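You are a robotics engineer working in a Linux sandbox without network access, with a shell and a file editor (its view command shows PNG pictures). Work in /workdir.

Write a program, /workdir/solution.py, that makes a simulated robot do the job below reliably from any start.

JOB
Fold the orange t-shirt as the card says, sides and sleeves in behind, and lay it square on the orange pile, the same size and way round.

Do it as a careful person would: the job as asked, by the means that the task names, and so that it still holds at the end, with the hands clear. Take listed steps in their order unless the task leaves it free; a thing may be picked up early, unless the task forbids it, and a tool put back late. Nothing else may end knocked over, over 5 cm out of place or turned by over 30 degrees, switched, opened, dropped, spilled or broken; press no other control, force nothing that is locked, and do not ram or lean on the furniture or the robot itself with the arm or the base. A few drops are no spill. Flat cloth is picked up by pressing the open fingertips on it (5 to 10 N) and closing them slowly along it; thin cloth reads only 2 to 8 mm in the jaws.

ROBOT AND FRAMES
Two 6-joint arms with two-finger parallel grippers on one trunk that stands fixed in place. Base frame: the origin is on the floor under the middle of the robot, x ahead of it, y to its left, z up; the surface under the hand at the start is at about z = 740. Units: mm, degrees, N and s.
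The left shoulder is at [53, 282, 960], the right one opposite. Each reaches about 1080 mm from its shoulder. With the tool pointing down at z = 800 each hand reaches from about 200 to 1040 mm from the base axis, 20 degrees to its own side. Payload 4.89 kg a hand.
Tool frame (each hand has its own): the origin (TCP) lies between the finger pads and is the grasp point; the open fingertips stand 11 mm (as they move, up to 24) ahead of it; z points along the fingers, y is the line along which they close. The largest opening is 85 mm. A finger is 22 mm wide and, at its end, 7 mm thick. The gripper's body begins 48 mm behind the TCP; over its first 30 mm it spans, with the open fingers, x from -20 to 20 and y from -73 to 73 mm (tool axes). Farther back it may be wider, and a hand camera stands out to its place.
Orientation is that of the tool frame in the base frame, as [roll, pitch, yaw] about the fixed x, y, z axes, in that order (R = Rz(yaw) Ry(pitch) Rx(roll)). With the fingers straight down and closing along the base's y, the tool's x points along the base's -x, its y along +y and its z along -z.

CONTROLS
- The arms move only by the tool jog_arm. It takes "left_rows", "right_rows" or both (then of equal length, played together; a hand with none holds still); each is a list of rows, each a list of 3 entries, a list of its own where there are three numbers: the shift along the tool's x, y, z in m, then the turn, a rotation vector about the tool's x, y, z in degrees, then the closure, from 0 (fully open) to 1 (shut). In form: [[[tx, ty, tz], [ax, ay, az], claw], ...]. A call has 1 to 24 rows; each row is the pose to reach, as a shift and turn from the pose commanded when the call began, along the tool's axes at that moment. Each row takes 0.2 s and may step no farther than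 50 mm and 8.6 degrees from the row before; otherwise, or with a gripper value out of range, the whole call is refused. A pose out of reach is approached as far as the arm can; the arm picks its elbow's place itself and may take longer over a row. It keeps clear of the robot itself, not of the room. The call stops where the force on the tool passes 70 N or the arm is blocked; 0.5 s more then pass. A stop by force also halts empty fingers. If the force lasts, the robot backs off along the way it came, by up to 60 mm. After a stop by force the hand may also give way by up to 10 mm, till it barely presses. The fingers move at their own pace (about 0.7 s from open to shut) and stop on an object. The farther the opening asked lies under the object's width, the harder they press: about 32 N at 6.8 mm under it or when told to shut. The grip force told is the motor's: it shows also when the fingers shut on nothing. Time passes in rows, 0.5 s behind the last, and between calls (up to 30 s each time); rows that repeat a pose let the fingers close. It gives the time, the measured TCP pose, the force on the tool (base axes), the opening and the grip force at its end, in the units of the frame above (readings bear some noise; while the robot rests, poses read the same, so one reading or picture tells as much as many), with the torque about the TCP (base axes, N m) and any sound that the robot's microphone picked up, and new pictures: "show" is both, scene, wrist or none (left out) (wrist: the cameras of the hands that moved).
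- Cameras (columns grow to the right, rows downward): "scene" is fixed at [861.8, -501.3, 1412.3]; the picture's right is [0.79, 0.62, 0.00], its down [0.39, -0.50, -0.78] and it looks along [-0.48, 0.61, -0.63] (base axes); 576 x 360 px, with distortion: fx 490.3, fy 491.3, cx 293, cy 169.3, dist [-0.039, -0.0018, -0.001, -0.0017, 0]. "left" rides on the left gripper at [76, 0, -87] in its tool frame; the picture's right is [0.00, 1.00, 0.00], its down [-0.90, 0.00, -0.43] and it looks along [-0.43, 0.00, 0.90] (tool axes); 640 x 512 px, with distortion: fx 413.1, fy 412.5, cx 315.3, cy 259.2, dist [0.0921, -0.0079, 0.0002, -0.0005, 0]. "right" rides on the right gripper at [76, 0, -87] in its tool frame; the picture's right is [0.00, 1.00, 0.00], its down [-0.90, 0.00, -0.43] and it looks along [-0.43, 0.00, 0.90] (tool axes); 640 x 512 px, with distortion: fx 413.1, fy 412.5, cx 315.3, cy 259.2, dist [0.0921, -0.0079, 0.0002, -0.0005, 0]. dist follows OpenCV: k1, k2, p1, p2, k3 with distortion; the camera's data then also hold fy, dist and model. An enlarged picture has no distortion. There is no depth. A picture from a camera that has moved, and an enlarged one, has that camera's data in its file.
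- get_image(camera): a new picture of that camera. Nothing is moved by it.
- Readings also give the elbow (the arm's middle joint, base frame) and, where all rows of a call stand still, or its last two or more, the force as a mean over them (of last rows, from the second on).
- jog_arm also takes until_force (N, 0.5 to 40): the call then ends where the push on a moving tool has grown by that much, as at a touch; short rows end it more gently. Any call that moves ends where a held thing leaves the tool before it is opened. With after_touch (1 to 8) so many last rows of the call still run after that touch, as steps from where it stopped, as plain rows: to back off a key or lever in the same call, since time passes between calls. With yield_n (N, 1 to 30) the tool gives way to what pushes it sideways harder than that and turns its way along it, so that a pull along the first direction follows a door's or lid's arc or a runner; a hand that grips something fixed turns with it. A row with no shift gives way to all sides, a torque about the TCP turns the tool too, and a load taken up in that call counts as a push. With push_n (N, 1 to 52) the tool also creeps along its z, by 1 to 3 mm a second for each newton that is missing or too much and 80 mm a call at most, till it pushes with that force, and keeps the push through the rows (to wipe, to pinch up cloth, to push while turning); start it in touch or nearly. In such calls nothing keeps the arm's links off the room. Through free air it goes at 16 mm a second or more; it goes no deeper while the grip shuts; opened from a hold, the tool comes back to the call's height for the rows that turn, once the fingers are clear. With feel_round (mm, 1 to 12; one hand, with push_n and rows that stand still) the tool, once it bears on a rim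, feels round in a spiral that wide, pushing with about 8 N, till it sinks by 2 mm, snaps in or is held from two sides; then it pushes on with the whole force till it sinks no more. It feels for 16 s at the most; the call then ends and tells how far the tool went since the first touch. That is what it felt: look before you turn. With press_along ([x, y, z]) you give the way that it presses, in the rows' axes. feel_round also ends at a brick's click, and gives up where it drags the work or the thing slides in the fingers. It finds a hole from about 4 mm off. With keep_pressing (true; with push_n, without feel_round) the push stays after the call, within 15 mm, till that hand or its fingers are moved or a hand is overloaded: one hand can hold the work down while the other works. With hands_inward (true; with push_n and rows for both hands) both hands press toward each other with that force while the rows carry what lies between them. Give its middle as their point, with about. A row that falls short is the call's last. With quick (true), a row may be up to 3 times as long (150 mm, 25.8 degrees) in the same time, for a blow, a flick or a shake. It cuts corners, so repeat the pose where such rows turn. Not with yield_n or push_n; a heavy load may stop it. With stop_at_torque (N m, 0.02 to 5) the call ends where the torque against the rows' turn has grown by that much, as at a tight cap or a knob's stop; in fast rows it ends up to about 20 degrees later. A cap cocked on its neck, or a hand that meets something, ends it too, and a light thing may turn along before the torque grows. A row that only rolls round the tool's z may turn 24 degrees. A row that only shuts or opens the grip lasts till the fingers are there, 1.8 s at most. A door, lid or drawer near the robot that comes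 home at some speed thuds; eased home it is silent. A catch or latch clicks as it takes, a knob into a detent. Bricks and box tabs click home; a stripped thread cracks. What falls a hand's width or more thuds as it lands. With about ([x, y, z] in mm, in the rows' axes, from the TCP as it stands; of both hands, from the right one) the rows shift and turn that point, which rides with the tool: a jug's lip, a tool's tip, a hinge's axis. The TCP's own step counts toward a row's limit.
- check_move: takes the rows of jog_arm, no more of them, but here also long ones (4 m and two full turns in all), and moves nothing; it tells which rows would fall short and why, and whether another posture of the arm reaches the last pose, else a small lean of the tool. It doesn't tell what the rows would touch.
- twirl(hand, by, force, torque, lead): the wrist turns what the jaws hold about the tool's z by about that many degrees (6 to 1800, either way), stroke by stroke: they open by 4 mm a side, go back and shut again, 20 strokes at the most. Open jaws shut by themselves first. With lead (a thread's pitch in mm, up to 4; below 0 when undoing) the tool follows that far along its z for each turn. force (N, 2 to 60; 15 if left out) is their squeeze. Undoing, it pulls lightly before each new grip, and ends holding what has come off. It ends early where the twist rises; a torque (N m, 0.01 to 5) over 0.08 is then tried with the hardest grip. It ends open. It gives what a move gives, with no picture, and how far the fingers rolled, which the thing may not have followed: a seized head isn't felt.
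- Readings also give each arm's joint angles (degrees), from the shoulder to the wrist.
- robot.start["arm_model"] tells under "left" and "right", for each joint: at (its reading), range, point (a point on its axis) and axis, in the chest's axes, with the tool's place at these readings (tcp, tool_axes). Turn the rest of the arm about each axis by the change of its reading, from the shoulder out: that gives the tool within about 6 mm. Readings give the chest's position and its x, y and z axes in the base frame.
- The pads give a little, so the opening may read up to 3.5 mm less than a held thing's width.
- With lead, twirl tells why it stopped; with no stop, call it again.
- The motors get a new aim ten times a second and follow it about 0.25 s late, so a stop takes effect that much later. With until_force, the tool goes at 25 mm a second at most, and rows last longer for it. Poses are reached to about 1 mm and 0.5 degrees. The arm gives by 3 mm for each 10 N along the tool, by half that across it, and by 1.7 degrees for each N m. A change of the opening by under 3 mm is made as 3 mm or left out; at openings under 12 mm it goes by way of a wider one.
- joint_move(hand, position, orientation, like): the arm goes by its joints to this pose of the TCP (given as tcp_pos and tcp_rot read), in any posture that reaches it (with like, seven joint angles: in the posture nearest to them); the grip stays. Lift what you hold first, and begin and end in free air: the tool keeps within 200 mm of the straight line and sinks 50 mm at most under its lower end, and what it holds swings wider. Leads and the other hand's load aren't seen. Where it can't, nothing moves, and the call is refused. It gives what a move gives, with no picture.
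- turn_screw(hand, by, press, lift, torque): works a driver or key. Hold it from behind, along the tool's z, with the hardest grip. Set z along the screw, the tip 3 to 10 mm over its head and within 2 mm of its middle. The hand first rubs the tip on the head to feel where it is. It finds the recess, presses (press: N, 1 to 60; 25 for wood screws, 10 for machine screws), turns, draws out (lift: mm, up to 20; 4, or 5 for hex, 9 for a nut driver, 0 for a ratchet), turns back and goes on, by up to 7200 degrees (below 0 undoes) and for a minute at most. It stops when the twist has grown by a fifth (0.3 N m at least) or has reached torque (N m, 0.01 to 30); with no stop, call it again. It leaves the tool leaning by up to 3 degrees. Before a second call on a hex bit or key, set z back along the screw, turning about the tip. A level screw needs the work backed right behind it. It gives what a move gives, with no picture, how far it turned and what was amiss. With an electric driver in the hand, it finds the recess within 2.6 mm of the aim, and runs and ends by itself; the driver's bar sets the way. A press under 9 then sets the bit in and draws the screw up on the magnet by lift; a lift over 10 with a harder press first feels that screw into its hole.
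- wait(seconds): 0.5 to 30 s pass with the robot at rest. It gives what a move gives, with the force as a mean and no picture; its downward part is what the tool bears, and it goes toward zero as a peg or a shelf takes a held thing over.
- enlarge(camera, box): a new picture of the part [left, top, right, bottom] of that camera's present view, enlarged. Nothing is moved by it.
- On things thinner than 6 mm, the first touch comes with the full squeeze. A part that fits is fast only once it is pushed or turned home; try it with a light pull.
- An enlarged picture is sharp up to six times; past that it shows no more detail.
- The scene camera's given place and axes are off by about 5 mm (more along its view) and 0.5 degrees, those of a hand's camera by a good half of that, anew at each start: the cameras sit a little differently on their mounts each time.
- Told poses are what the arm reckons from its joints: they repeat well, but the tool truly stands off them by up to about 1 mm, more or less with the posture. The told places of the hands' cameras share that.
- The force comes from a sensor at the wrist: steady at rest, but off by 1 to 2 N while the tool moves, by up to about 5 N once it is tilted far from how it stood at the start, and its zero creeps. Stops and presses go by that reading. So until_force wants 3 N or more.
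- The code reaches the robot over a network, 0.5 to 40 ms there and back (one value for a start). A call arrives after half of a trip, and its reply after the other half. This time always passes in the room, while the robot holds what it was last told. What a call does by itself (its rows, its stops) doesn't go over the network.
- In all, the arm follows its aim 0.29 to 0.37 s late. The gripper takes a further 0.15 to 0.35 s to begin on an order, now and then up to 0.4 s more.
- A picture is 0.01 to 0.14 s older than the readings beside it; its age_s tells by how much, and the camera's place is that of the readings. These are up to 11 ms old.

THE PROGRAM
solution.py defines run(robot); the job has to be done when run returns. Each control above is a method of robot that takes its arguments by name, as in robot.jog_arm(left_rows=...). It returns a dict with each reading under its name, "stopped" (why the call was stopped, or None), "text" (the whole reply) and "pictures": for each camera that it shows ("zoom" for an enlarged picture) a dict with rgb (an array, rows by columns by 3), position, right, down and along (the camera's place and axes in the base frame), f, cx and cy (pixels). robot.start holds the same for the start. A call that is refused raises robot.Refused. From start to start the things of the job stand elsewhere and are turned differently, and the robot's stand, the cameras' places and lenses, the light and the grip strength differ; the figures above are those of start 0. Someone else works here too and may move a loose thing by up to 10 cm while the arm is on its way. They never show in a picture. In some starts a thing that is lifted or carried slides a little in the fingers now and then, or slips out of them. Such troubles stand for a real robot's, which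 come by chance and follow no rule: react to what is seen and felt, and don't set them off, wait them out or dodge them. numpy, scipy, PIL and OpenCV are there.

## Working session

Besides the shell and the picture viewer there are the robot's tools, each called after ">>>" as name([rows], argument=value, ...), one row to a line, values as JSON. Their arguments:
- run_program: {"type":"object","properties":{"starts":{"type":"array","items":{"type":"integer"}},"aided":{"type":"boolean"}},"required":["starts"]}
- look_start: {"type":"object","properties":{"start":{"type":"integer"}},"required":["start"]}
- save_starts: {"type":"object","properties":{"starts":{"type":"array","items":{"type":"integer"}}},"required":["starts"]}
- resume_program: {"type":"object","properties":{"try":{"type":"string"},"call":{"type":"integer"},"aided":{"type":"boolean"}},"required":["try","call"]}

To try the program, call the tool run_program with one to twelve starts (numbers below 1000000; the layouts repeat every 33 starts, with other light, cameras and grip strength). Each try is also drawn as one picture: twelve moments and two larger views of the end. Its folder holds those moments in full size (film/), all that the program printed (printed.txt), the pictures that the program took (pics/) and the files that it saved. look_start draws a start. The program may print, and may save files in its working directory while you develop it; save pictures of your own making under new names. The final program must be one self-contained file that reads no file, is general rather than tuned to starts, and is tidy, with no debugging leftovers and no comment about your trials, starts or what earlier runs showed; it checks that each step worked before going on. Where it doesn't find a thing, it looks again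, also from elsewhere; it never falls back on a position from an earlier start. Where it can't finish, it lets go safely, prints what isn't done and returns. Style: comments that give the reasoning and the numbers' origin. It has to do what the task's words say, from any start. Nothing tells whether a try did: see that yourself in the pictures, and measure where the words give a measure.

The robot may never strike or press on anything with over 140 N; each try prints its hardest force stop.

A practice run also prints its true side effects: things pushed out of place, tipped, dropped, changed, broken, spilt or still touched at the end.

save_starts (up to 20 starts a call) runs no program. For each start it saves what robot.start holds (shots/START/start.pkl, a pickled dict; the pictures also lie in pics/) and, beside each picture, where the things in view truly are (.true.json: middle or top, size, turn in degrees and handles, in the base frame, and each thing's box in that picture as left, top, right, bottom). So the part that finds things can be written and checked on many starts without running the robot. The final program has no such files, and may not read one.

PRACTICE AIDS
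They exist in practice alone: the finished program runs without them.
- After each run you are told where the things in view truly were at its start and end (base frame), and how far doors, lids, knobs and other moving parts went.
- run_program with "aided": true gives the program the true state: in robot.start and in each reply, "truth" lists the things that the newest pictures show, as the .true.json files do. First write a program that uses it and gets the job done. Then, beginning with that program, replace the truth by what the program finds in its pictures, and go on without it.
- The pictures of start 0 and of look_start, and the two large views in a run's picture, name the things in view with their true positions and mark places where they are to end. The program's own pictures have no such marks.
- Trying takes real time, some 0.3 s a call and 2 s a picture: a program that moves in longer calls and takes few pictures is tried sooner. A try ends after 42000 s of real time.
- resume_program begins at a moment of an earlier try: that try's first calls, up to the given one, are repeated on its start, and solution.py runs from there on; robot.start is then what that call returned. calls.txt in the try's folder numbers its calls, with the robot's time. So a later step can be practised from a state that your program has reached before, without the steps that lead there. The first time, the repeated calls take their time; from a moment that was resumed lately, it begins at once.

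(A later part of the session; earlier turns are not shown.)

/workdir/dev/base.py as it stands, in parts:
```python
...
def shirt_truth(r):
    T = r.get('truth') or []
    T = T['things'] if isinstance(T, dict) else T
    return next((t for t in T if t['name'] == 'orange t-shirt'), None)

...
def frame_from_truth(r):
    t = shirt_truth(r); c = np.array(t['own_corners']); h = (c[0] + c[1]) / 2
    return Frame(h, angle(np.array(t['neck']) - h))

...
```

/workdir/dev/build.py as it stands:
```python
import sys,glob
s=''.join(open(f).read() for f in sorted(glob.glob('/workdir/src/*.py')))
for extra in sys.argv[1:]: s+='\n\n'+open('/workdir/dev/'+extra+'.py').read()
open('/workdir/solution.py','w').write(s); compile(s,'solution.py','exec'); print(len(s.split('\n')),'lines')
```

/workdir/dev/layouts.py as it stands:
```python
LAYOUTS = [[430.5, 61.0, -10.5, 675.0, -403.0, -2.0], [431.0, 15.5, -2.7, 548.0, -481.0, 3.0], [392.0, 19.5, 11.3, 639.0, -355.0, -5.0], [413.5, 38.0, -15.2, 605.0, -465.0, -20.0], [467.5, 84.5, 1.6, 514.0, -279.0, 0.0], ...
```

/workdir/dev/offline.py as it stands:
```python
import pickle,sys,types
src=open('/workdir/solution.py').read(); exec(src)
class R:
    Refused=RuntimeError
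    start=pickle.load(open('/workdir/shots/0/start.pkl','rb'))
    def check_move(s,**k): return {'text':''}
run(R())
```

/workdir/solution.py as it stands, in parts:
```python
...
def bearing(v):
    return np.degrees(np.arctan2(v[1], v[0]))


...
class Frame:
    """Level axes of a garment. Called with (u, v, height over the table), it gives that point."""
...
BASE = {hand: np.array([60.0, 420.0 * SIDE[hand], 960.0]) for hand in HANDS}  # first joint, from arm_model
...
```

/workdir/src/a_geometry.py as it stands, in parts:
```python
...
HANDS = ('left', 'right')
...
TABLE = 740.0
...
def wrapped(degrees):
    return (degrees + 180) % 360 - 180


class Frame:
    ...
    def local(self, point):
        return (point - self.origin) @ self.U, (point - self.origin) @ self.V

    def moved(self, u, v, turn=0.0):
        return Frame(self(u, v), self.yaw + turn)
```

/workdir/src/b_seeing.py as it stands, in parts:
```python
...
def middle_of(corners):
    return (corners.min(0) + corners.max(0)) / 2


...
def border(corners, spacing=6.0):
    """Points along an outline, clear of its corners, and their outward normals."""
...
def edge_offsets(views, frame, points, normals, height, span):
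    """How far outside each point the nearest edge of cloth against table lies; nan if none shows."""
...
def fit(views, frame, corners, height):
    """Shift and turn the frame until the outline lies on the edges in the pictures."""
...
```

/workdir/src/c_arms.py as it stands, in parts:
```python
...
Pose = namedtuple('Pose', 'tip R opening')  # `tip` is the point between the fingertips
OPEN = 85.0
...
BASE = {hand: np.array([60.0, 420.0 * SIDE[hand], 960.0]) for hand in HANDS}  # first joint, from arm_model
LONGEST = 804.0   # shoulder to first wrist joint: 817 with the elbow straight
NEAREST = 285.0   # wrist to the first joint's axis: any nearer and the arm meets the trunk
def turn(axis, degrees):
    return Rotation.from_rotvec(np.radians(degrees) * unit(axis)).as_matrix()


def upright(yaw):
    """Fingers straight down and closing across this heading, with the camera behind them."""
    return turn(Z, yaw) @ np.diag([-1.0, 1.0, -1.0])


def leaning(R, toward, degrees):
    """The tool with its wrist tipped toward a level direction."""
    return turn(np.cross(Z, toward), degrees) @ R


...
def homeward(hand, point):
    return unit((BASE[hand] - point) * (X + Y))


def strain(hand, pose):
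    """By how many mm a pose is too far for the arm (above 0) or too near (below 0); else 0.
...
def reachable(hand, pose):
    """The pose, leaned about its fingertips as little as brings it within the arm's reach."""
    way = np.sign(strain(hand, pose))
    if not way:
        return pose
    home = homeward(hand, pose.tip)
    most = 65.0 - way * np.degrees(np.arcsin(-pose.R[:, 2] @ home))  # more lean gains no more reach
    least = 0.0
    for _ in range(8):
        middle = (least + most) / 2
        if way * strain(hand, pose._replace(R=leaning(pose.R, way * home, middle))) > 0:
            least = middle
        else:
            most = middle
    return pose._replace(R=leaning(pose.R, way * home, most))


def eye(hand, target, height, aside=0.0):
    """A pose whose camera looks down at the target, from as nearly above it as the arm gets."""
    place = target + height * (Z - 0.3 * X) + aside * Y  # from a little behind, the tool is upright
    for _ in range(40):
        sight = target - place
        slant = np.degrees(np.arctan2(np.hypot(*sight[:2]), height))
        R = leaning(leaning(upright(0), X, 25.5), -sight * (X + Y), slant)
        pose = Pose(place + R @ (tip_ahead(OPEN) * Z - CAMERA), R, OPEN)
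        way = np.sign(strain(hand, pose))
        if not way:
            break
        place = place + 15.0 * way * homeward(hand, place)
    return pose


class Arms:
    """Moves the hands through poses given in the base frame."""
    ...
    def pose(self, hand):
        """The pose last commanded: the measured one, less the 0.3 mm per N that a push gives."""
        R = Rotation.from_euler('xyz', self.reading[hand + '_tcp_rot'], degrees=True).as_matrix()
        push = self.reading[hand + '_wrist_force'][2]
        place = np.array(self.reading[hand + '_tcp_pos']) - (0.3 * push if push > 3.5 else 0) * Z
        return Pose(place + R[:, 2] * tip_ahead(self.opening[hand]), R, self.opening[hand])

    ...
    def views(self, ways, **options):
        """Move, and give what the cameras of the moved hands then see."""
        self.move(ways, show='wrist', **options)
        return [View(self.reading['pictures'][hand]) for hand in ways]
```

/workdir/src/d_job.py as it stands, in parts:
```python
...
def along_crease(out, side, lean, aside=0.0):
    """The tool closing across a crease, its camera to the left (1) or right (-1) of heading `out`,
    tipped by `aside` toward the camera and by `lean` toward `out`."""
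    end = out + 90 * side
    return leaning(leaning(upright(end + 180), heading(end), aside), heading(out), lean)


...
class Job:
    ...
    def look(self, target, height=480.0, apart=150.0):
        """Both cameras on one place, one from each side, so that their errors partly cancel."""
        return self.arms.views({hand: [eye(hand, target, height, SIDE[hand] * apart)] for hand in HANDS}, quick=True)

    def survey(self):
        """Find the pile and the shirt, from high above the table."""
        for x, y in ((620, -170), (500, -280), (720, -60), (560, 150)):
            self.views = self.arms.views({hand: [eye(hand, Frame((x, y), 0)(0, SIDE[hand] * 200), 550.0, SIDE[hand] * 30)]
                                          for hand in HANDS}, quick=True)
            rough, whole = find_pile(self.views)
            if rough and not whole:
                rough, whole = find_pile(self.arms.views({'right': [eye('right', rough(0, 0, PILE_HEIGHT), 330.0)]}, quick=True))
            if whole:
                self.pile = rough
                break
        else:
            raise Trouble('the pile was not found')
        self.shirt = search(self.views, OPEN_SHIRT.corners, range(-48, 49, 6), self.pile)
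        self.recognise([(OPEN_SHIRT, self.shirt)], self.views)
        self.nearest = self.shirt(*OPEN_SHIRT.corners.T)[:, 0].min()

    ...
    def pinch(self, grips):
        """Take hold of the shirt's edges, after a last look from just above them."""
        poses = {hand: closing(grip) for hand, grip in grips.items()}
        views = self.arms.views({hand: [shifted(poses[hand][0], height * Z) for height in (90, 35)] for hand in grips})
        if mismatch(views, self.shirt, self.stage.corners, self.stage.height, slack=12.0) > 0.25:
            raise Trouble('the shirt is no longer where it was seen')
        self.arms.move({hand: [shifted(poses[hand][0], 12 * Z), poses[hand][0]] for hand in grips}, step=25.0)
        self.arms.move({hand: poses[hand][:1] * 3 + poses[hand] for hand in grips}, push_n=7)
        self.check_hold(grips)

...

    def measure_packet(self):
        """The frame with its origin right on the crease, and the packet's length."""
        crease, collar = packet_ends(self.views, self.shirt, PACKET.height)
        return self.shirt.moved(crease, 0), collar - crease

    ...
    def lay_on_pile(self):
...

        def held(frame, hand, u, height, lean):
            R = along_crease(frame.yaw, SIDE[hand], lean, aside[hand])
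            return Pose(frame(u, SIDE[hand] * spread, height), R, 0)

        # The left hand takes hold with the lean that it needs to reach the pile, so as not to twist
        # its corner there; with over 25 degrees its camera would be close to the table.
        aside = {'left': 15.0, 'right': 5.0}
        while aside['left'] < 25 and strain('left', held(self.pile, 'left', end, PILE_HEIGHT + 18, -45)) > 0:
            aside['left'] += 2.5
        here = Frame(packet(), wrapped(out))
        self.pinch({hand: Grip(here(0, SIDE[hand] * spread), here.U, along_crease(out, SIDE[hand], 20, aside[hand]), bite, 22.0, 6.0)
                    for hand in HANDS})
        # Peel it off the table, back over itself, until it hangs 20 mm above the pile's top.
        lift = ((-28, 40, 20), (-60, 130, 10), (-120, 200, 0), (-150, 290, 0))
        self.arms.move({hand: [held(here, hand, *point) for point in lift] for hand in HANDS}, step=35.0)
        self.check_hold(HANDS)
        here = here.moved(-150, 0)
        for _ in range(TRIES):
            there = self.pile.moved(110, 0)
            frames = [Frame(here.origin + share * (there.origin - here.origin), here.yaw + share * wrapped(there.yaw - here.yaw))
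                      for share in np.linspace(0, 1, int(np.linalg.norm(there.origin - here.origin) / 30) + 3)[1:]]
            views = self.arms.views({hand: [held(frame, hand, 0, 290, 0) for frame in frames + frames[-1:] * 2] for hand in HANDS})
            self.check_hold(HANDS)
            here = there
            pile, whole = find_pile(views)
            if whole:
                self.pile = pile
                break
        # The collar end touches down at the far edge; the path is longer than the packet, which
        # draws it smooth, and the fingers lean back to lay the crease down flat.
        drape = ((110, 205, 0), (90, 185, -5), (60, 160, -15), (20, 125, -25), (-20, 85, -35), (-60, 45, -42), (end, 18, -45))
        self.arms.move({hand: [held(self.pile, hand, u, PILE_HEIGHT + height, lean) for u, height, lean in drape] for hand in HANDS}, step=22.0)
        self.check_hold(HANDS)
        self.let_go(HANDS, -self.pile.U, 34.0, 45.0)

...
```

```bash
cd /workdir && sed -e 's/; another posture of[^)|]*//g' -e 's/; no clear posture[^)|]*//g' runs/021_start0/printed.txt | cut -c1-330
```

```text
0 [430.5, 61.0, -10.5, 675.0, -403.0, -2.0] sim 89 s cpu 0.2 turned [736.  -4.] -182
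1 [431.0, 15.5, -2.7, 548.0, -481.0, 3.0] sim 92 s cpu 0.2 turned [757.   9.] -177
    lay 78/94 [[435.0, -413.0, 836.0], [443.0, -557.0, 838.0]] left : row 18, 19, 20, 21 (row 18: the arm would meet the other arm; short by 57.0 mm and 5.0 degrees) | right : row 21 (row 21: the arm would meet the other arm; short by 99.0 mm and 17.0 degrees)
2 [392.0, 19.5, 11.3, 639.0, -355.0, -5.0] sim 91 s cpu 0.2 turned [690.   5.] -185
3 [413.5, 38.0, -15.2, 605.0, -465.0, -20.0] sim 92 s cpu 0.2 turned [709. -28.] -190
4 [467.5, 84.5, 1.6, 514.0, -279.0, 0.0] sim 88 s cpu 0.2 turned [792.  33.] -180
5 [289.0, -52.5, -2.2, 521.0, -560.0, -25.0] sim 91 s cpu 0.2 turned [685. -33.] -190
    lay 68/105 [[643.0, -524.0, 1039.0], [591.0, -670.0, 1054.0]] left : row 12, 13, 14, 20, 21 (row 12: joint 3 at its end ; short by 35.0 mm and 7.0 degrees)
6 [390.0, -38.5, 3.4, 703.0, -498.0, 27.0] sim 97 s cpu 0.2 turned [711.  27.] -170
    lay 82/133 [[589.0, -459.0, 841.0], [660.0, -599.0, 858.0]] left : row 11, 12, 13, 14, 15, 16, 17, 18, 19, 20, 21, 22 (row 11: joint 3 at its end ; short by 29.0 mm and 14.0 degrees
7 [400.0, 43.5, -19.0, 613.0, -468.0, 24.0] sim 91 s cpu 0.2 turned [680.  32.] -170
    lay 80/96 [[483.0, -444.0, 836.0], [541.0, -577.0, 837.0]] left : row 18 (row 18: the arm would meet the other arm; short by 34.0 mm and 2.0 degrees) | right : row 18, 20 (row 18: the arm would meet the other arm; short by 34.0 mm and 2.0 degrees)
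8 [382.5, -22.0, 18.1, 611.0, -407.0, -28.0] sim 97 s cpu 0.2 turned [676.  -7.] -190
9 [491.0, -74.5, -1.6, 595.0, -422.0, 9.0] sim 88 s cpu 0.2 turned [822.  24.] -171
    lay 77/93 [[476.0, -366.0, 836.0], [498.0, -508.0, 837.0]] left : row 18, 19, 20 (row 18: the arm would meet the other arm; short by 17.0 mm and 1.0 degrees) | right : row 18, 19, 20 (row 18: the arm would meet the other arm; short by 4.0 mm and 0.0 degrees)
10 [339.0, 110.5, -16.4, 494.0, -372.0, -10.0] sim 90 s cpu 0.2 turned [679. -25.] -190
11 [398.5, 93.0, 7.1, 624.0, -365.0, -13.0] sim 97 s cpu 0.2 turned [708.  41.] -190
12 [412.0, -5.5, 9.7, 581.0, -365.0, 0.0] sim 90 s cpu 0.2 turned [715.  -2.] -180
13 [321.5, 64.5, 2.2, 646.0, -420.0, 2.0] sim 89 s cpu 0.2 turned [674.  35.] -178
14 [433.0, 98.0, -16.5, 509.0, -365.0, -7.0] sim 90 s cpu 0.2 turned [722. -17.] -187
15 [356.0, 8.5, 8.5, 557.0, -437.0, 5.0] sim 91 s cpu 0.2 turned [673.  14.] -175
    lay 78/94 [[442.0, -373.0, 836.0], [456.0, -517.0, 839.0]] left : row 18 (row 18: the arm would meet the other arm; short by 36.0 mm and 3.0 degrees) | right : row 18 (row 18: the arm would meet the other arm; short by 22.0 mm and 1.0 degrees)
16 [415.5, -23.5, -5.7, 659.0, -474.0, 11.0] sim 89 s cpu 0.2 turned [732.  29.] -170
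    lay 87/97 [[494.0, -431.0, 842.0], [521.0, -572.0, 842.0]] left : row 20, 21 (row 20: the arm would meet the other arm; short by 13.0 mm and 0.0 degrees) | right : row 20 (row 20: the arm would meet the other arm; short by 9.0 mm and 0.0 degrees)
17 [376.5, -41.5, -1.5, 531.0, -477.0, 20.0] sim 92 s cpu 0.2 turned [705.  28.] -170
    lay 73/95 [[474.0, -419.0, 906.0], [523.0, -554.0, 906.0]] left : row 16, 17 (row 16: the arm would meet the other arm; short by 4.0 mm and 1.0 degrees) | right : row 17, 18, 19, 20, 21 (row 17: the arm would meet the other arm; short by 51.0 mm and 6.0 degrees)
18 [498.5, 82.5, 2.3, 599.0, -353.0, -5.0] sim 89 s cpu 0.2 turned [822.  20.] -185
19 [424.0, -111.5, 12.7, 547.0, -443.0, -23.0] sim 92 s cpu 0.2 turned [723. -34.] -190
20 [418.0, -68.5, 1.8, 606.0, -448.0, 16.0] sim 88 s cpu 0.2 turned [746.  27.] -170
    lay 78/94 [[481.0, -407.0, 836.0], [520.0, -546.0, 837.0]] left : row 18, 19 (row 18: the arm would meet the other arm; short by 29.0 mm and 2.0 degrees) | right : row 18, 19 (row 18: the arm would meet the other arm; short by 15.0 mm and 1.0 degrees)
21 [334.0, 84.0, 11.5, 523.0, -271.0, 17.0] sim 95 s cpu 0.2 turned [670. 134.] -170
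    lay 76/92 [[397.0, -232.0, 836.0], [444.0, -369.0, 841.0]] left : row 18, 19, 20, 21 (row 18: the arm would meet the other arm; short by 16.0 mm and 1.0 degrees)
22 [415.5, -46.5, -0.9, 653.0, -503.0, 26.0] sim 97 s cpu 0.2 turned [746.  27.] -170
    lay 87/135 [[519.0, -474.0, 816.0], [585.0, -614.0, 836.0]] left : row 12, 13, 14, 15, 16, 17, 18, 19, 20, 21, 22, 23 (row 12: joint 3 at its end ; short by 21.0 mm and 28.0 degrees| right : row 18, 19, 20, 21 (row 18: joint 6 at its end ; short by 11.0 mm and 0.0 degrees)
23 [437.0, 127.0, -18.4, 530.0, -362.0, 4.0] sim 95 s cpu 0.2 turned [717.  19.] -176
    lay 75/91 [[416.0, -296.0, 836.0], [433.0, -440.0, 842.0]] left : row 18, 19, 20, 21 (row 18: the arm would meet the other arm; short by 16.0 mm and 1.0 degrees
24 [405.5, 76.5, 12.7, 584.0, -357.0, -8.0] sim 92 s cpu 0.2 turned [700.  61.] -188
25 [521.0, 83.0, 7.6, 711.0, -395.0, 19.0] sim 91 s cpu 0.2 turned [824.  92.] -170
26 [391.0, -35.0, -3.4, 558.0, -450.0, -5.0] sim 92 s cpu 0.2 turned [720. -16.] -185
    lay 78/94 [[456.0, -367.0, 836.0], [447.0, -511.0, 840.0]] left : row 18, 19, 20, 21 (row 18: the arm would meet the other arm; short by 5.0 mm and 0.0 degrees)
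27 [452.5, -73.5, 0.2, 600.0, -395.0, 10.0] sim 88 s cpu 0.2 turned [786.  26.] -170
    lay 76/92 [[480.0, -341.0, 836.0], [504.0, -483.0, 837.0]] left : row 18, 19, 20, 21 (row 18: the arm would meet the other arm; short by 10.0 mm and 1.0 degrees)
28 [427.5, 40.5, 5.7, 676.0, -395.0, 0.0] sim 89 s cpu 0.2 turned [741.  10.] -180
29 [378.5, 135.5, 10.8, 521.0, -348.0, 24.0] sim 92 s cpu 0.2 turned [672. 162.] -170
    lay 75/94 [[435.0, -305.0, 878.0], [493.0, -437.0, 879.0]] left : row 17, 18 (row 17: the arm would meet the other arm; short by 7.0 mm and 1.0 degrees) | right : row 18 (row 18: the arm would meet the other arm; short by 53.0 mm and 3.0 degrees)
30 [381.0, 74.0, -3.8, 519.0, -397.0, -21.0] sim 90 s cpu 0.2 turned [700. -28.] -190
31 [324.5, 146.0, -7.4, 604.0, -409.0, 27.0] sim 93 s cpu 0.2 turned [670.  84.] -170
    lay 80/96 [[473.0, -393.0, 837.0], [538.0, -521.0, 837.0]] left : row 18, 19 (row 18: the arm would meet the other arm; short by 44.0 mm and 3.0 degrees) | right : row 18, 19, 20 (row 18: the arm would meet the other arm; short by 29.0 mm and 2.0 degrees)
32 [486.0, -104.5, 3.4, 805.0, -470.0, 19.0] sim 91 s cpu 0.2 turned [808.  27.] -170
    lay 64/104 [[874.0, -352.0, 1039.0], [928.0, -500.0, 1054.0]] left : row 11, 12, 13, 14, 16, 17, 18, 19, 20, 21 (row 11: joint 3 at its end ; short by 44.0 mm and 3.0 degrees
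```

```bash
cd /workdir && python3 dev/build.py && python3 - <<'E'
exec(open('solution.py').read()); exec(open('dev/layouts.py').read())
for k,L in enumerate(LAYOUTS):
    P=Frame(L[3:5],L[5]); d=lambda u,v: np.hypot(*(P(u,v)-BASE['left'])[:2])
    if d(110,68)>1010: print(k,L[3:],[round(d(u,68)) for u in (110,70,30,-93)],[round(d(u,45)) for u in (110,70,30,-93)], 'bearing',round(bearing(P(70,68)-BASE['left'])-L[5]))
E
```

```text
732 lines
0 [675.0, -403.0, -2.0] [1051, 1023, 995, 917] [1067, 1039, 1012, 935] bearing -46
1 [548.0, -481.0, 3.0] [1019, 998, 978, 925] [1038, 1017, 998, 946] bearing -59
3 [605.0, -465.0, -20.0] [1090, 1056, 1023, 924] [1103, 1069, 1036, 939] bearing -33
5 [521.0, -560.0, -25.0] [1131, 1098, 1065, 968] [1144, 1111, 1079, 983] bearing -35
6 [703.0, -498.0, 27.0] [1075, 1066, 1058, 1044] [1098, 1089, 1081, 1067] bearing -78
8 [611.0, -407.0, -28.0] [1064, 1027, 991, 880] [1073, 1037, 1000, 891] bearing -23
11 [624.0, -365.0, -13.0] [1012, 979, 947, 852] [1025, 993, 961, 867] bearing -36
13 [646.0, -420.0, 2.0] [1035, 1010, 985, 918] [1053, 1028, 1004, 937] bearing -52
16 [659.0, -474.0, 11.0] [1064, 1045, 1027, 979] [1084, 1065, 1047, 1001] bearing -62
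19 [547.0, -443.0, -23.0] [1044, 1010, 976, 876] [1056, 1022, 989, 890] bearing -32
22 [653.0, -503.0, 26.0] [1049, 1041, 1034, 1022] [1071, 1063, 1056, 1045] bearing -79
25 [711.0, -395.0, 19.0] [1024, 1006, 990, 950] [1044, 1027, 1012, 972] bearing -65
26 [558.0, -450.0, -5.0] [1018, 991, 966, 894] [1035, 1009, 984, 914] bearing -50
28 [676.0, -395.0, 0.0] [1042, 1014, 988, 912] [1058, 1031, 1005, 931] bearing -47
32 [805.0, -470.0, 19.0] [1144, 1126, 1109, 1066] [1164, 1147, 1130, 1088] bearing -64
```

```bash
cd /workdir && python3 - <<'E'
p='/workdir/src/c_arms.py'; s=open(p).read()
a=s.index("    home = homeward(hand, pose.tip)\n"); b=s.index("def eye(")
s=s[:a]+'''    best = leaning(upright(0), way * homeward(hand, pose.tip), 65)[:, 2]  # more lean gains nothing
    axis = np.cross(pose.R[:, 2], best)
    least, most = 0.0, np.degrees(np.arccos(pose.R[:, 2] @ best))
    for _ in range(8):
        middle = (least + most) / 2
        if way * strain(hand, pose._replace(R=turn(axis, middle) @ pose.R)) > 0:
            least = middle
        else:
            most = middle
    return pose._replace(R=turn(axis, most) @ pose.R)


'''+s[b:]
s=s.replace("LONGEST = 804.0","LONGEST = 807.0")
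open(p,'w').write(s)
p='/workdir/src/d_job.py'; s=open(p).read()
s=s.replace("PILE_HEIGHT + 18, -45)) > 0","PILE_HEIGHT + 18, -20)) > 0")
s=s.replace("""        drape = ((110, 205, 0), (90, 185, -5), (60, 160, -15), (20, 125, -25), (-20, 85, -35), (-60, 45, -42), (end, 18, -45))
""","""        drape = ((far, 205, 0), (far - 20, 185, -5), (min(60, far - 40), 160, -10), (min(20, far - 55), 125, -15), (min(-20, far - 70), 85, -20), (-60, 45, -20), (end, 18, -20))
""")
s=s.replace("""            there = self.pile.moved(110, 0)
""","""            far = 110.0
            while far > 0 and np.linalg.norm((self.pile(far, spread) - BASE['left'])[:2]) > 1085:
                far -= 5
            there = self.pile.moved(far, 0)
""")
open(p,'w').write(s)
E
cat > dev/log.py <<'E'
# ---- practice logging
def _truth(r, name='orange t-shirt'):
    T = r.get('truth') or []
    T = T['things'] if isinstance(T, dict) else T
    return [t for t in T if t['name'] == name]
_S = {'calls': 0, 'pile': None}
def _tell(job, F, tag):
    r = job.arms.reading; uv = lambda p: [int(round(a)) for a in (*F.local(np.array(p)), p[2] - TABLE)]
    t = _truth(r)
    if t:
        t = t[0]; print(f'      {tag} truth own', [uv(c) for c in t['own_corners']], 'neck', uv(t['neck']), 'corners', [uv(c) for c in t['corners']], 'top', t['top_z'] - TABLE)
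    P = _truth(r, 'folded orange t-shirt')
    if P:
        p = max(P, key=lambda t: t['centre'][2])
        if p['centre'][2] > 785: _S['pile'] = Frame(p['centre'], wrapped(p['yaw'] + 90))
def _wrap(name, after):
    f = getattr(Job, name)
    def g(self, *a, **k):
        out = f(self, *a, **k); after(self, out, *a); return out
    setattr(Job, name, g)
def _state(job):
    r = job.arms.reading
    return f"t {r['time_s']} call {_S['calls']} " + ' '.join(f"{h[0]}: w {r[h + '_opening']} g {r[h + '_grasp_force']} F {r[h + '_wrist_force']}" for h in HANDS)
def _rec(job, out, *a):
    pts, ns = border(job.stage.corners); off = edge_offsets(job.views, job.shirt, pts, ns, job.stage.height, 20)
    cut = np.r_[0, np.nonzero(np.abs(np.diff(ns, axis=0)).sum(1) > 1e-6)[0] + 1, len(pts)]; txt = ''
    for a, b in zip(cut, cut[1:]):
        if b - a > 15: txt += ' ' + str([None if np.isnan(c).all() else int(round(np.nanmedian(c))) for c in np.array_split(off[a:b], 5)]).replace(' ', '')
    print('SEEN', job.stage.name, np.round(job.shirt.origin[:2], 1), round(job.shirt.yaw, 1), _state(job)[:18], 'edges', txt); _tell(job, job.shirt, 'seen')
_wrap('recognise', _rec)
_wrap('pinch', lambda job, out, *a: print('   pinched', _state(job)))
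_wrap('check_hold', lambda job, out, *a: print('   holds', _state(job)))
_wrap('measure_packet', lambda job, out: (print('   packet', np.round(out[0].origin[:2], 1), round(out[0].yaw, 1), 'length %.1f' % out[1]), _tell(job, out[0], 'packet')))
_mismatch = mismatch
def mismatch(views, frame, corners, height, slack=9.0):
    m = _mismatch(views, frame, corners, height, slack); g = fit(views, frame, corners, height)
    print('      mismatch %.2f' % m, 'refit', np.round([*frame.local(g(*middle_of(corners))) - middle_of(corners), g.yaw - frame.yaw], 1) if slack != 9 else '')
    return m
_find_print = find_print
def find_print(view, height):
    f, whole = _find_print(view, height); T = _S['pile']
    print('      print', whole, None if f is None else np.round([*f.origin[:2], f.yaw], 1), '' if f is None or T is None else 'err %s' % np.round([*T.local(f.origin), f.yaw - T.yaw], 1))
    return f, whole
_move = Arms.move
def _counted(robot):
    class R:
        Refused = robot.Refused; start = robot.start
        def __getattr__(s, n):
            def f(**k):
                _S['calls'] += 1; r = getattr(robot, n)(**k)
                for l in r['text'].split('\n'):
                    if 'short by' in l or 'sound' in l: print('   !!', l[:250])
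                P = _truth(r, 'folded orange t-shirt')
                if P and max(t['centre'][2] for t in P) > 785:
                    p = max(P, key=lambda t: t['centre'][2]); _S['pile'] = Frame(p['centre'], wrapped(p['yaw'] + 90))
                return r
            return f
    return R()
def inspect(job):
    P = _S['pile'] or job.pile
    job.look(P(0, 0, 80), 330.0, 130.0); _tell(job, P, 'END')
    near = along_crease(P.yaw, -1, 0)
    job.arms.views({'left': [Pose(P(0, 290, 110), leaning(upright(P.yaw - 90), P.V, 35), OPEN)], 'right': [eye('right', P(0, 0, 80), 300.0)]}, quick=True)
_run = run
_init = Job.__init__
def _keep(self, robot): _init(self, robot); _S['job'] = self
Job.__init__ = _keep
def run(robot):
    _run(_counted(robot))
    try: inspect(_S['job'])
    except Trouble as t: print('inspect', t)
E
python3 dev/build.py survey && python3 dev/offline.py | grep -i big
```

```text
788 lines
```

>>> run_program(starts=[0], aided=true)

```text
start 0: the program ran to its end; ended at 8 s after 396 calls; force stops 0; side effects: none; picture: runs/022_start0/film.png
truly, at the start (base frame, mm): orange t-shirt middle [658.0, 19.0, 742.0], its own corners (two of the hem, then the upper outer ends) [[400.0, -103.0, 742.0], [461.0, 225.0, 742.0], [817.0, 246.0, 743.0], [725.0, -250.0, 743.0]], the middle of its top edge [857.0, -18.0, 742.0], 100% lying open; folded orange t-shirt middle [675.0, -403.0, 792.0], turned -92.0 degrees; folded orange t-shirt middle [681.0, -399.0, 771.0], turned -91.0 degrees; folded orange t-shirt middle [675.0, -407.0, 750.0], turned -94.0 degrees
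truly, at the end (base frame, mm): orange t-shirt middle [658.0, 19.0, 742.0], its own corners (two of the hem, then the upper outer ends) [[400.0, -103.0, 742.0], [461.0, 225.0, 742.0], [817.0, 246.0, 743.0], [725.0, -250.0, 743.0]], the middle of its top edge [857.0, -18.0, 742.0], 100% lying open; folded orange t-shirt middle [675.0, -403.0, 792.0], turned -92.0 degrees; folded orange t-shirt middle [681.0, -399.0, 771.0], turned -91.0 degrees; folded orange t-shirt middle [675.0, -407.0, 750.0], turned -94.0 degrees
10.5, -16.4, 494.0, -372.0, -10.0] sim 90 s cpu 0.2 turned [679. -25.] -190
11 [398.5, 93.0, 7.1, 624.0, -365.0, -13.0] sim 97 s cpu 0.2 turned [708.  41.] -190
12 [412.0, -5.5, 9.7, 581.0, -365.0, 0.0] sim 90 s cpu 0.2 turned [715.  -2.] -180
13 [321.5, 64.5, 2.2, 646.0, -420.0, 2.0] sim 89 s cpu 0.2 turned [674.  35.] -178
14 [433.0, 98.0, -16.5, 509.0, -365.0, -7.0] sim 90 s cpu 0.2 turned [722. -17.] -187
15 [356.0, 8.5, 8.5, 557.0, -437.0, 5.0] sim 91 s cpu 0.2 turned [673.  14.] -175
16 [415.5, -23.5, -5.7, 659.0, -474.0, 11.0] sim 89 s cpu 0.2 turned [732.  29.] -170
17 [376.5, -41.5, -1.5, 531.0, -477.0, 20.0] sim 92 s cpu 0.2 turned [705.  28.] -170
    lay 78/94 [[411.0, -442.0, 842.0], [460.0, -577.0, 842.0]] left : row 18 (row 18: the arm would meet the other arm; short by 22.0 mm and 0.0 degrees; no clear posture reaches the last pose from here) | right : row 18 (row 18: the arm would meet the other arm; short by 22.0 mm and 0.0 degrees; another posture of the arm reaches the last pose)
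18 [498.5, 82.5, 2.3, 599.0, -353.0, -5.0] sim 89 s cpu 0.2 turned [822.  20.] -185
19 [424.0, -111.5, 12.7, 547.0, -443.0, -23.0] sim 91 s cpu 0.2 turned [723. -34.] -190
20 [418.0, -68.5, 1.8, 606.0, -448.0, 16.0] sim 88 s cpu 0.2 turned [746.  27.] -170
21 [334.0, 84.0, 11.5, 523.0, -271.0, 17.0] sim 95 s cpu 0.2 turned [670. 134.] -170
22 [415.5, -46.5, -0.9, 653.0, -503.0, 26.0] sim 89 s cpu 0.2 turned [746.  27.] -170
23 [437.0, 127.0, -18.4, 530.0, -362.0, 4.0] sim 94 s cpu 0.2 turned [717.  19.] -176
24 [405.5, 76.5, 12.7, 584.0, -357.0, -8.0] sim 92 s cpu 0.2 turned [700.  61.] -188
25 [521.0, 83.0, 7.6, 711.0, -395.0, 19.0] sim 91 s cpu 0.2 turned [824.  92.] -170
26 [391.0, -35.0, -3.4, 558.0, -450.0, -5.0] sim 92 s cpu 0.2 turned [720. -16.] -185
27 [452.5, -73.5, 0.2, 600.0, -395.0, 10.0] sim 88 s cpu 0.2 turned [786.  26.] -170
28 [427.5, 40.5, 5.7, 676.0, -395.0, 0.0] sim 89 s cpu 0.2 turned [741.  10.] -180
29 [378.5, 135.5, 10.8, 521.0, -348.0, 24.0] sim 92 s cpu 0.2 turned [672. 162.] -170
    lay 84/94 [[358.0, -340.0, 847.0], [416.0, -471.0, 847.0]] left : row 20 (row 20: the arm would meet the other arm; short by 21.0 mm and 0.0 degrees; another posture of the arm reaches the last pose)
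30 [381.0, 74.0, -3.8, 519.0, -397.0, -21.0] sim 89 s cpu 0.2 turned [700. -28.] -190
31 [324.5, 146.0, -7.4, 604.0, -409.0, 27.0] sim 93 s cpu 0.2 turned [670.  84.] -170
32 [486.0, -104.5, 3.4, 805.0, -470.0, 19.0] sim 89 s cpu 0.2 turned [808.  27.] -170
```

```bash
cd /workdir && sed -e 's/; another posture of[^)|]*//g' -e 's/; no clear posture[^)|]*//g' runs/022_start0/printed.txt | cut -c1-330 | grep -B1 '^  '; python3 dev/build.py log
```

```text
17 [376.5, -41.5, -1.5, 531.0, -477.0, 20.0] sim 92 s cpu 0.2 turned [705.  28.] -170
    lay 78/94 [[411.0, -442.0, 842.0], [460.0, -577.0, 842.0]] left : row 18 (row 18: the arm would meet the other arm; short by 22.0 mm and 0.0 degrees) | right : row 18 (row 18: the arm would meet the other arm; short by 22.0 mm and 0.0 degrees)
--
29 [378.5, 135.5, 10.8, 521.0, -348.0, 24.0] sim 92 s cpu 0.2 turned [672. 162.] -170
    lay 84/94 [[358.0, -340.0, 847.0], [416.0, -471.0, 847.0]] left : row 20 (row 20: the arm would meet the other arm; short by 21.0 mm and 0.0 degrees)
808 lines
```

>>> run_program(starts=[0], aided=true)

```text
start 0: the program ran to its end; ended at 42 s after 18 calls; force stops 0; side effects: none; picture: runs/023_start0/film.png
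truly, at the start (base frame, mm): orange t-shirt middle [658.0, 19.0, 742.0], its own corners (two of the hem, then the upper outer ends) [[400.0, -103.0, 742.0], [461.0, 225.0, 742.0], [817.0, 246.0, 743.0], [725.0, -250.0, 743.0]], the middle of its top edge [857.0, -18.0, 742.0], 100% lying open; folded orange t-shirt middle [675.0, -403.0, 792.0], turned -92.0 degrees; folded orange t-shirt middle [681.0, -399.0, 771.0], turned -91.0 degrees; folded orange t-shirt middle [675.0, -407.0, 750.0], turned -94.0 degrees
truly, at the end (base frame, mm): orange t-shirt middle [655.0, 28.0, 747.0], its own corners (two of the hem, then the upper outer ends) [[425.0, 43.0, 754.0], [447.0, 87.0, 753.0], [755.0, -50.0, 751.0], [772.0, 62.0, 756.0]], the middle of its top edge [852.0, -8.0, 742.0], 52% lying open; folded orange t-shirt middle [675.0, -403.0, 792.0], turned -92.0 degrees; folded orange t-shirt middle [681.0, -399.0, 771.0], turned -91.0 degrees; folded orange t-shirt middle [675.0, -407.0, 750.0], turned -94.0 degrees
      print False None 
      print True [ 673.3 -404.8   -2.4] err [-1.6 -1.9 -0.4]
      mismatch 0.03 refit 
SEEN open shirt [431.1  61.3] -10.3 t 1.5 call 1 l: w  edges  [3,3,3,3,2] [2,2,2,2,2] [6,6,5,5,4] [1,6,6,6,4] [3,3,3,2,2] [2,2,2,2,2] [0,0,1,1,1]
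      seen truth own [[-1, -167, 2], [0, 166, 2], [346, 251, 3], [345, -254, 3]] neck [433, -2, 2] corners [[346, 251, 3], [0, 166, 2], [-1, -167, 2], [345, -254, 3]] top 8.0
      mismatch 0.02 refit [ 3.4 -0.5  1. ]
   holds t 10.3 call 4 l: w 1.7 g 31.9 F [0.1, 2.1, 6.7] r: w 2.1 g 31.4 F [-0.3, 2.3, 7.2]
   pinched t 10.3 call 4 l: w 1.7 g 31.9 F [0.1, 2.1, 6.7] r: w 2.1 g 31.4 F [-0.3, 2.3, 7.2]
   holds t 14.2 call 5 l: w 1.7 g 31.6 F [-1.0, 0.5, -0.3] r: w 2.1 g 31.9 F [0.5, 0.3, 0.2]
      mismatch 0.01 refit 
SEEN shirt with one side folded [428.7  64. ] -10.6 t 18.0 call 7 l: w edges  [-3,-3,-2,0,0] [0,1,1,1,0] [0,0,-1,-1,-1] [-2,-2,-3,-3,-4] [0,0,0,0,-1]
      seen truth own [[-2, -162, 2], [13, 22, 13], [345, -64, 13], [345, -251, 3]] neck [432, 2, 2] corners [[429, 84, 6], [-1, 82, 5], [-2, -162, 2], [345, -251, 3]] top 22.0
      mismatch 0.02 refit [ 0.1  1.9 -1.3]
   holds t 25.1 call 10 l: w 1.3 g 31.9 F [0.2, -2.6, 7.3] r: w 1.7 g 31.6 F [-0.6, -3.5, 6.7]
   pinched t 25.1 call 10 l: w 1.3 g 31.9 F [0.2, -2.6, 7.3] r: w 1.7 g 31.6 F [-0.6, -3.5, 6.7]
Trouble with the shirt with one side folded: the left hand holds no cloth
      mismatch 0.47 refit 
      mismatch 0.47 refit 
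      mismatch 0.46 refit 
Not done: the shirt is not folded and on its pile (nothing on the table looks like the shirt with one side folded).
      END truth own [[-265, 437, 14], [-245, 482, 13], [68, 356, 11], [81, 468, 16]] neck [163, 401, 2] corners [[170, 490, 9], [-249, 546, 2], [-277, 375, 6], [143, 316, 10]] top 22.0
```

```bash
cd /workdir; cat runs/023_start0/printed.txt | cut -c1-260
```

```text
      print False None 
      print True [ 673.3 -404.8   -2.4] err [-1.6 -1.9 -0.4]
      mismatch 0.03 refit 
SEEN open shirt [431.1  61.3] -10.3 t 1.5 call 1 l: w  edges  [3,3,3,3,2] [2,2,2,2,2] [6,6,5,5,4] [1,6,6,6,4] [3,3,3,2,2] [2,2,2,2,2] [0,0,1,1,1]
      seen truth own [[-1, -167, 2], [0, 166, 2], [346, 251, 3], [345, -254, 3]] neck [433, -2, 2] corners [[346, 251, 3], [0, 166, 2], [-1, -167, 2], [345, -254, 3]] top 8.0
      mismatch 0.02 refit [ 3.4 -0.5  1. ]
   holds t 10.3 call 4 l: w 1.7 g 31.9 F [0.1, 2.1, 6.7] r: w 2.1 g 31.4 F [-0.3, 2.3, 7.2]
   pinched t 10.3 call 4 l: w 1.7 g 31.9 F [0.1, 2.1, 6.7] r: w 2.1 g 31.4 F [-0.3, 2.3, 7.2]
   holds t 14.2 call 5 l: w 1.7 g 31.6 F [-1.0, 0.5, -0.3] r: w 2.1 g 31.9 F [0.5, 0.3, 0.2]
      mismatch 0.01 refit 
SEEN shirt with one side folded [428.7  64. ] -10.6 t 18.0 call 7 l: w edges  [-3,-3,-2,0,0] [0,1,1,1,0] [0,0,-1,-1,-1] [-2,-2,-3,-3,-4] [0,0,0,0,-1]
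      seen truth own [[-2, -162, 2], [13, 22, 13], [345, -64, 13], [345, -251, 3]] neck [432, 2, 2] corners [[429, 84, 6], [-1, 82, 5], [-2, -162, 2], [345, -251, 3]] top 22.0
      mismatch 0.02 refit [ 0.1  1.9 -1.3]
   holds t 25.1 call 10 l: w 1.3 g 31.9 F [0.2, -2.6, 7.3] r: w 1.7 g 31.6 F [-0.6, -3.5, 6.7]
   pinched t 25.1 call 10 l: w 1.3 g 31.9 F [0.2, -2.6, 7.3] r: w 1.7 g 31.6 F [-0.6, -3.5, 6.7]
Trouble with the shirt with one side folded: the left hand holds no cloth
      mismatch 0.47 refit 
      mismatch 0.47 refit 
      mismatch 0.46 refit 
Not done: the shirt is not folded and on its pile (nothing on the table looks like the shirt with one side folded).
      END truth own [[-265, 437, 14], [-245, 482, 13], [68, 356, 11], [81, 468, 16]] neck [163, 401, 2] corners [[170, 490, 9], [-249, 546, 2], [-277, 375, 6], [143, 316, 10]] top 22.0
```

```bash
cd /workdir && cat runs/023_start0/calls.txt; ls runs/023_start0/pics | grep png; python3 dev/vis.py last left,right 4
```

```text
1 1.5 s jog_arm
2 6.2 s jog_arm
3 7.3 s jog_arm
4 10.3 s jog_arm
5 14.2 s jog_arm
6 16.4 s jog_arm
7 18.0 s jog_arm
8 21.0 s jog_arm
9 22.0 s jog_arm
10 25.1 s jog_arm
11 29.1 s jog_arm
12 32.1 s jog_arm
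13 34.1 s jog_arm
14 35.6 s jog_arm
15 36.9 s jog_arm
16 38.6 s jog_arm
17 40.5 s jog_arm
18 42.3 s jog_arm
000_left.png
000_right.png
000_scene.png
001_left.png
001_right.png
002_left.png
002_right.png
009_left.png
009_right.png
010_left.png
010_right.png
017_left.png
017_right.png
019_left.png
019_right.png
020_left.png
020_right.png
022_left.png
022_right.png
024_left.png
024_right.png
/workdir/runs/023_start0 18
```

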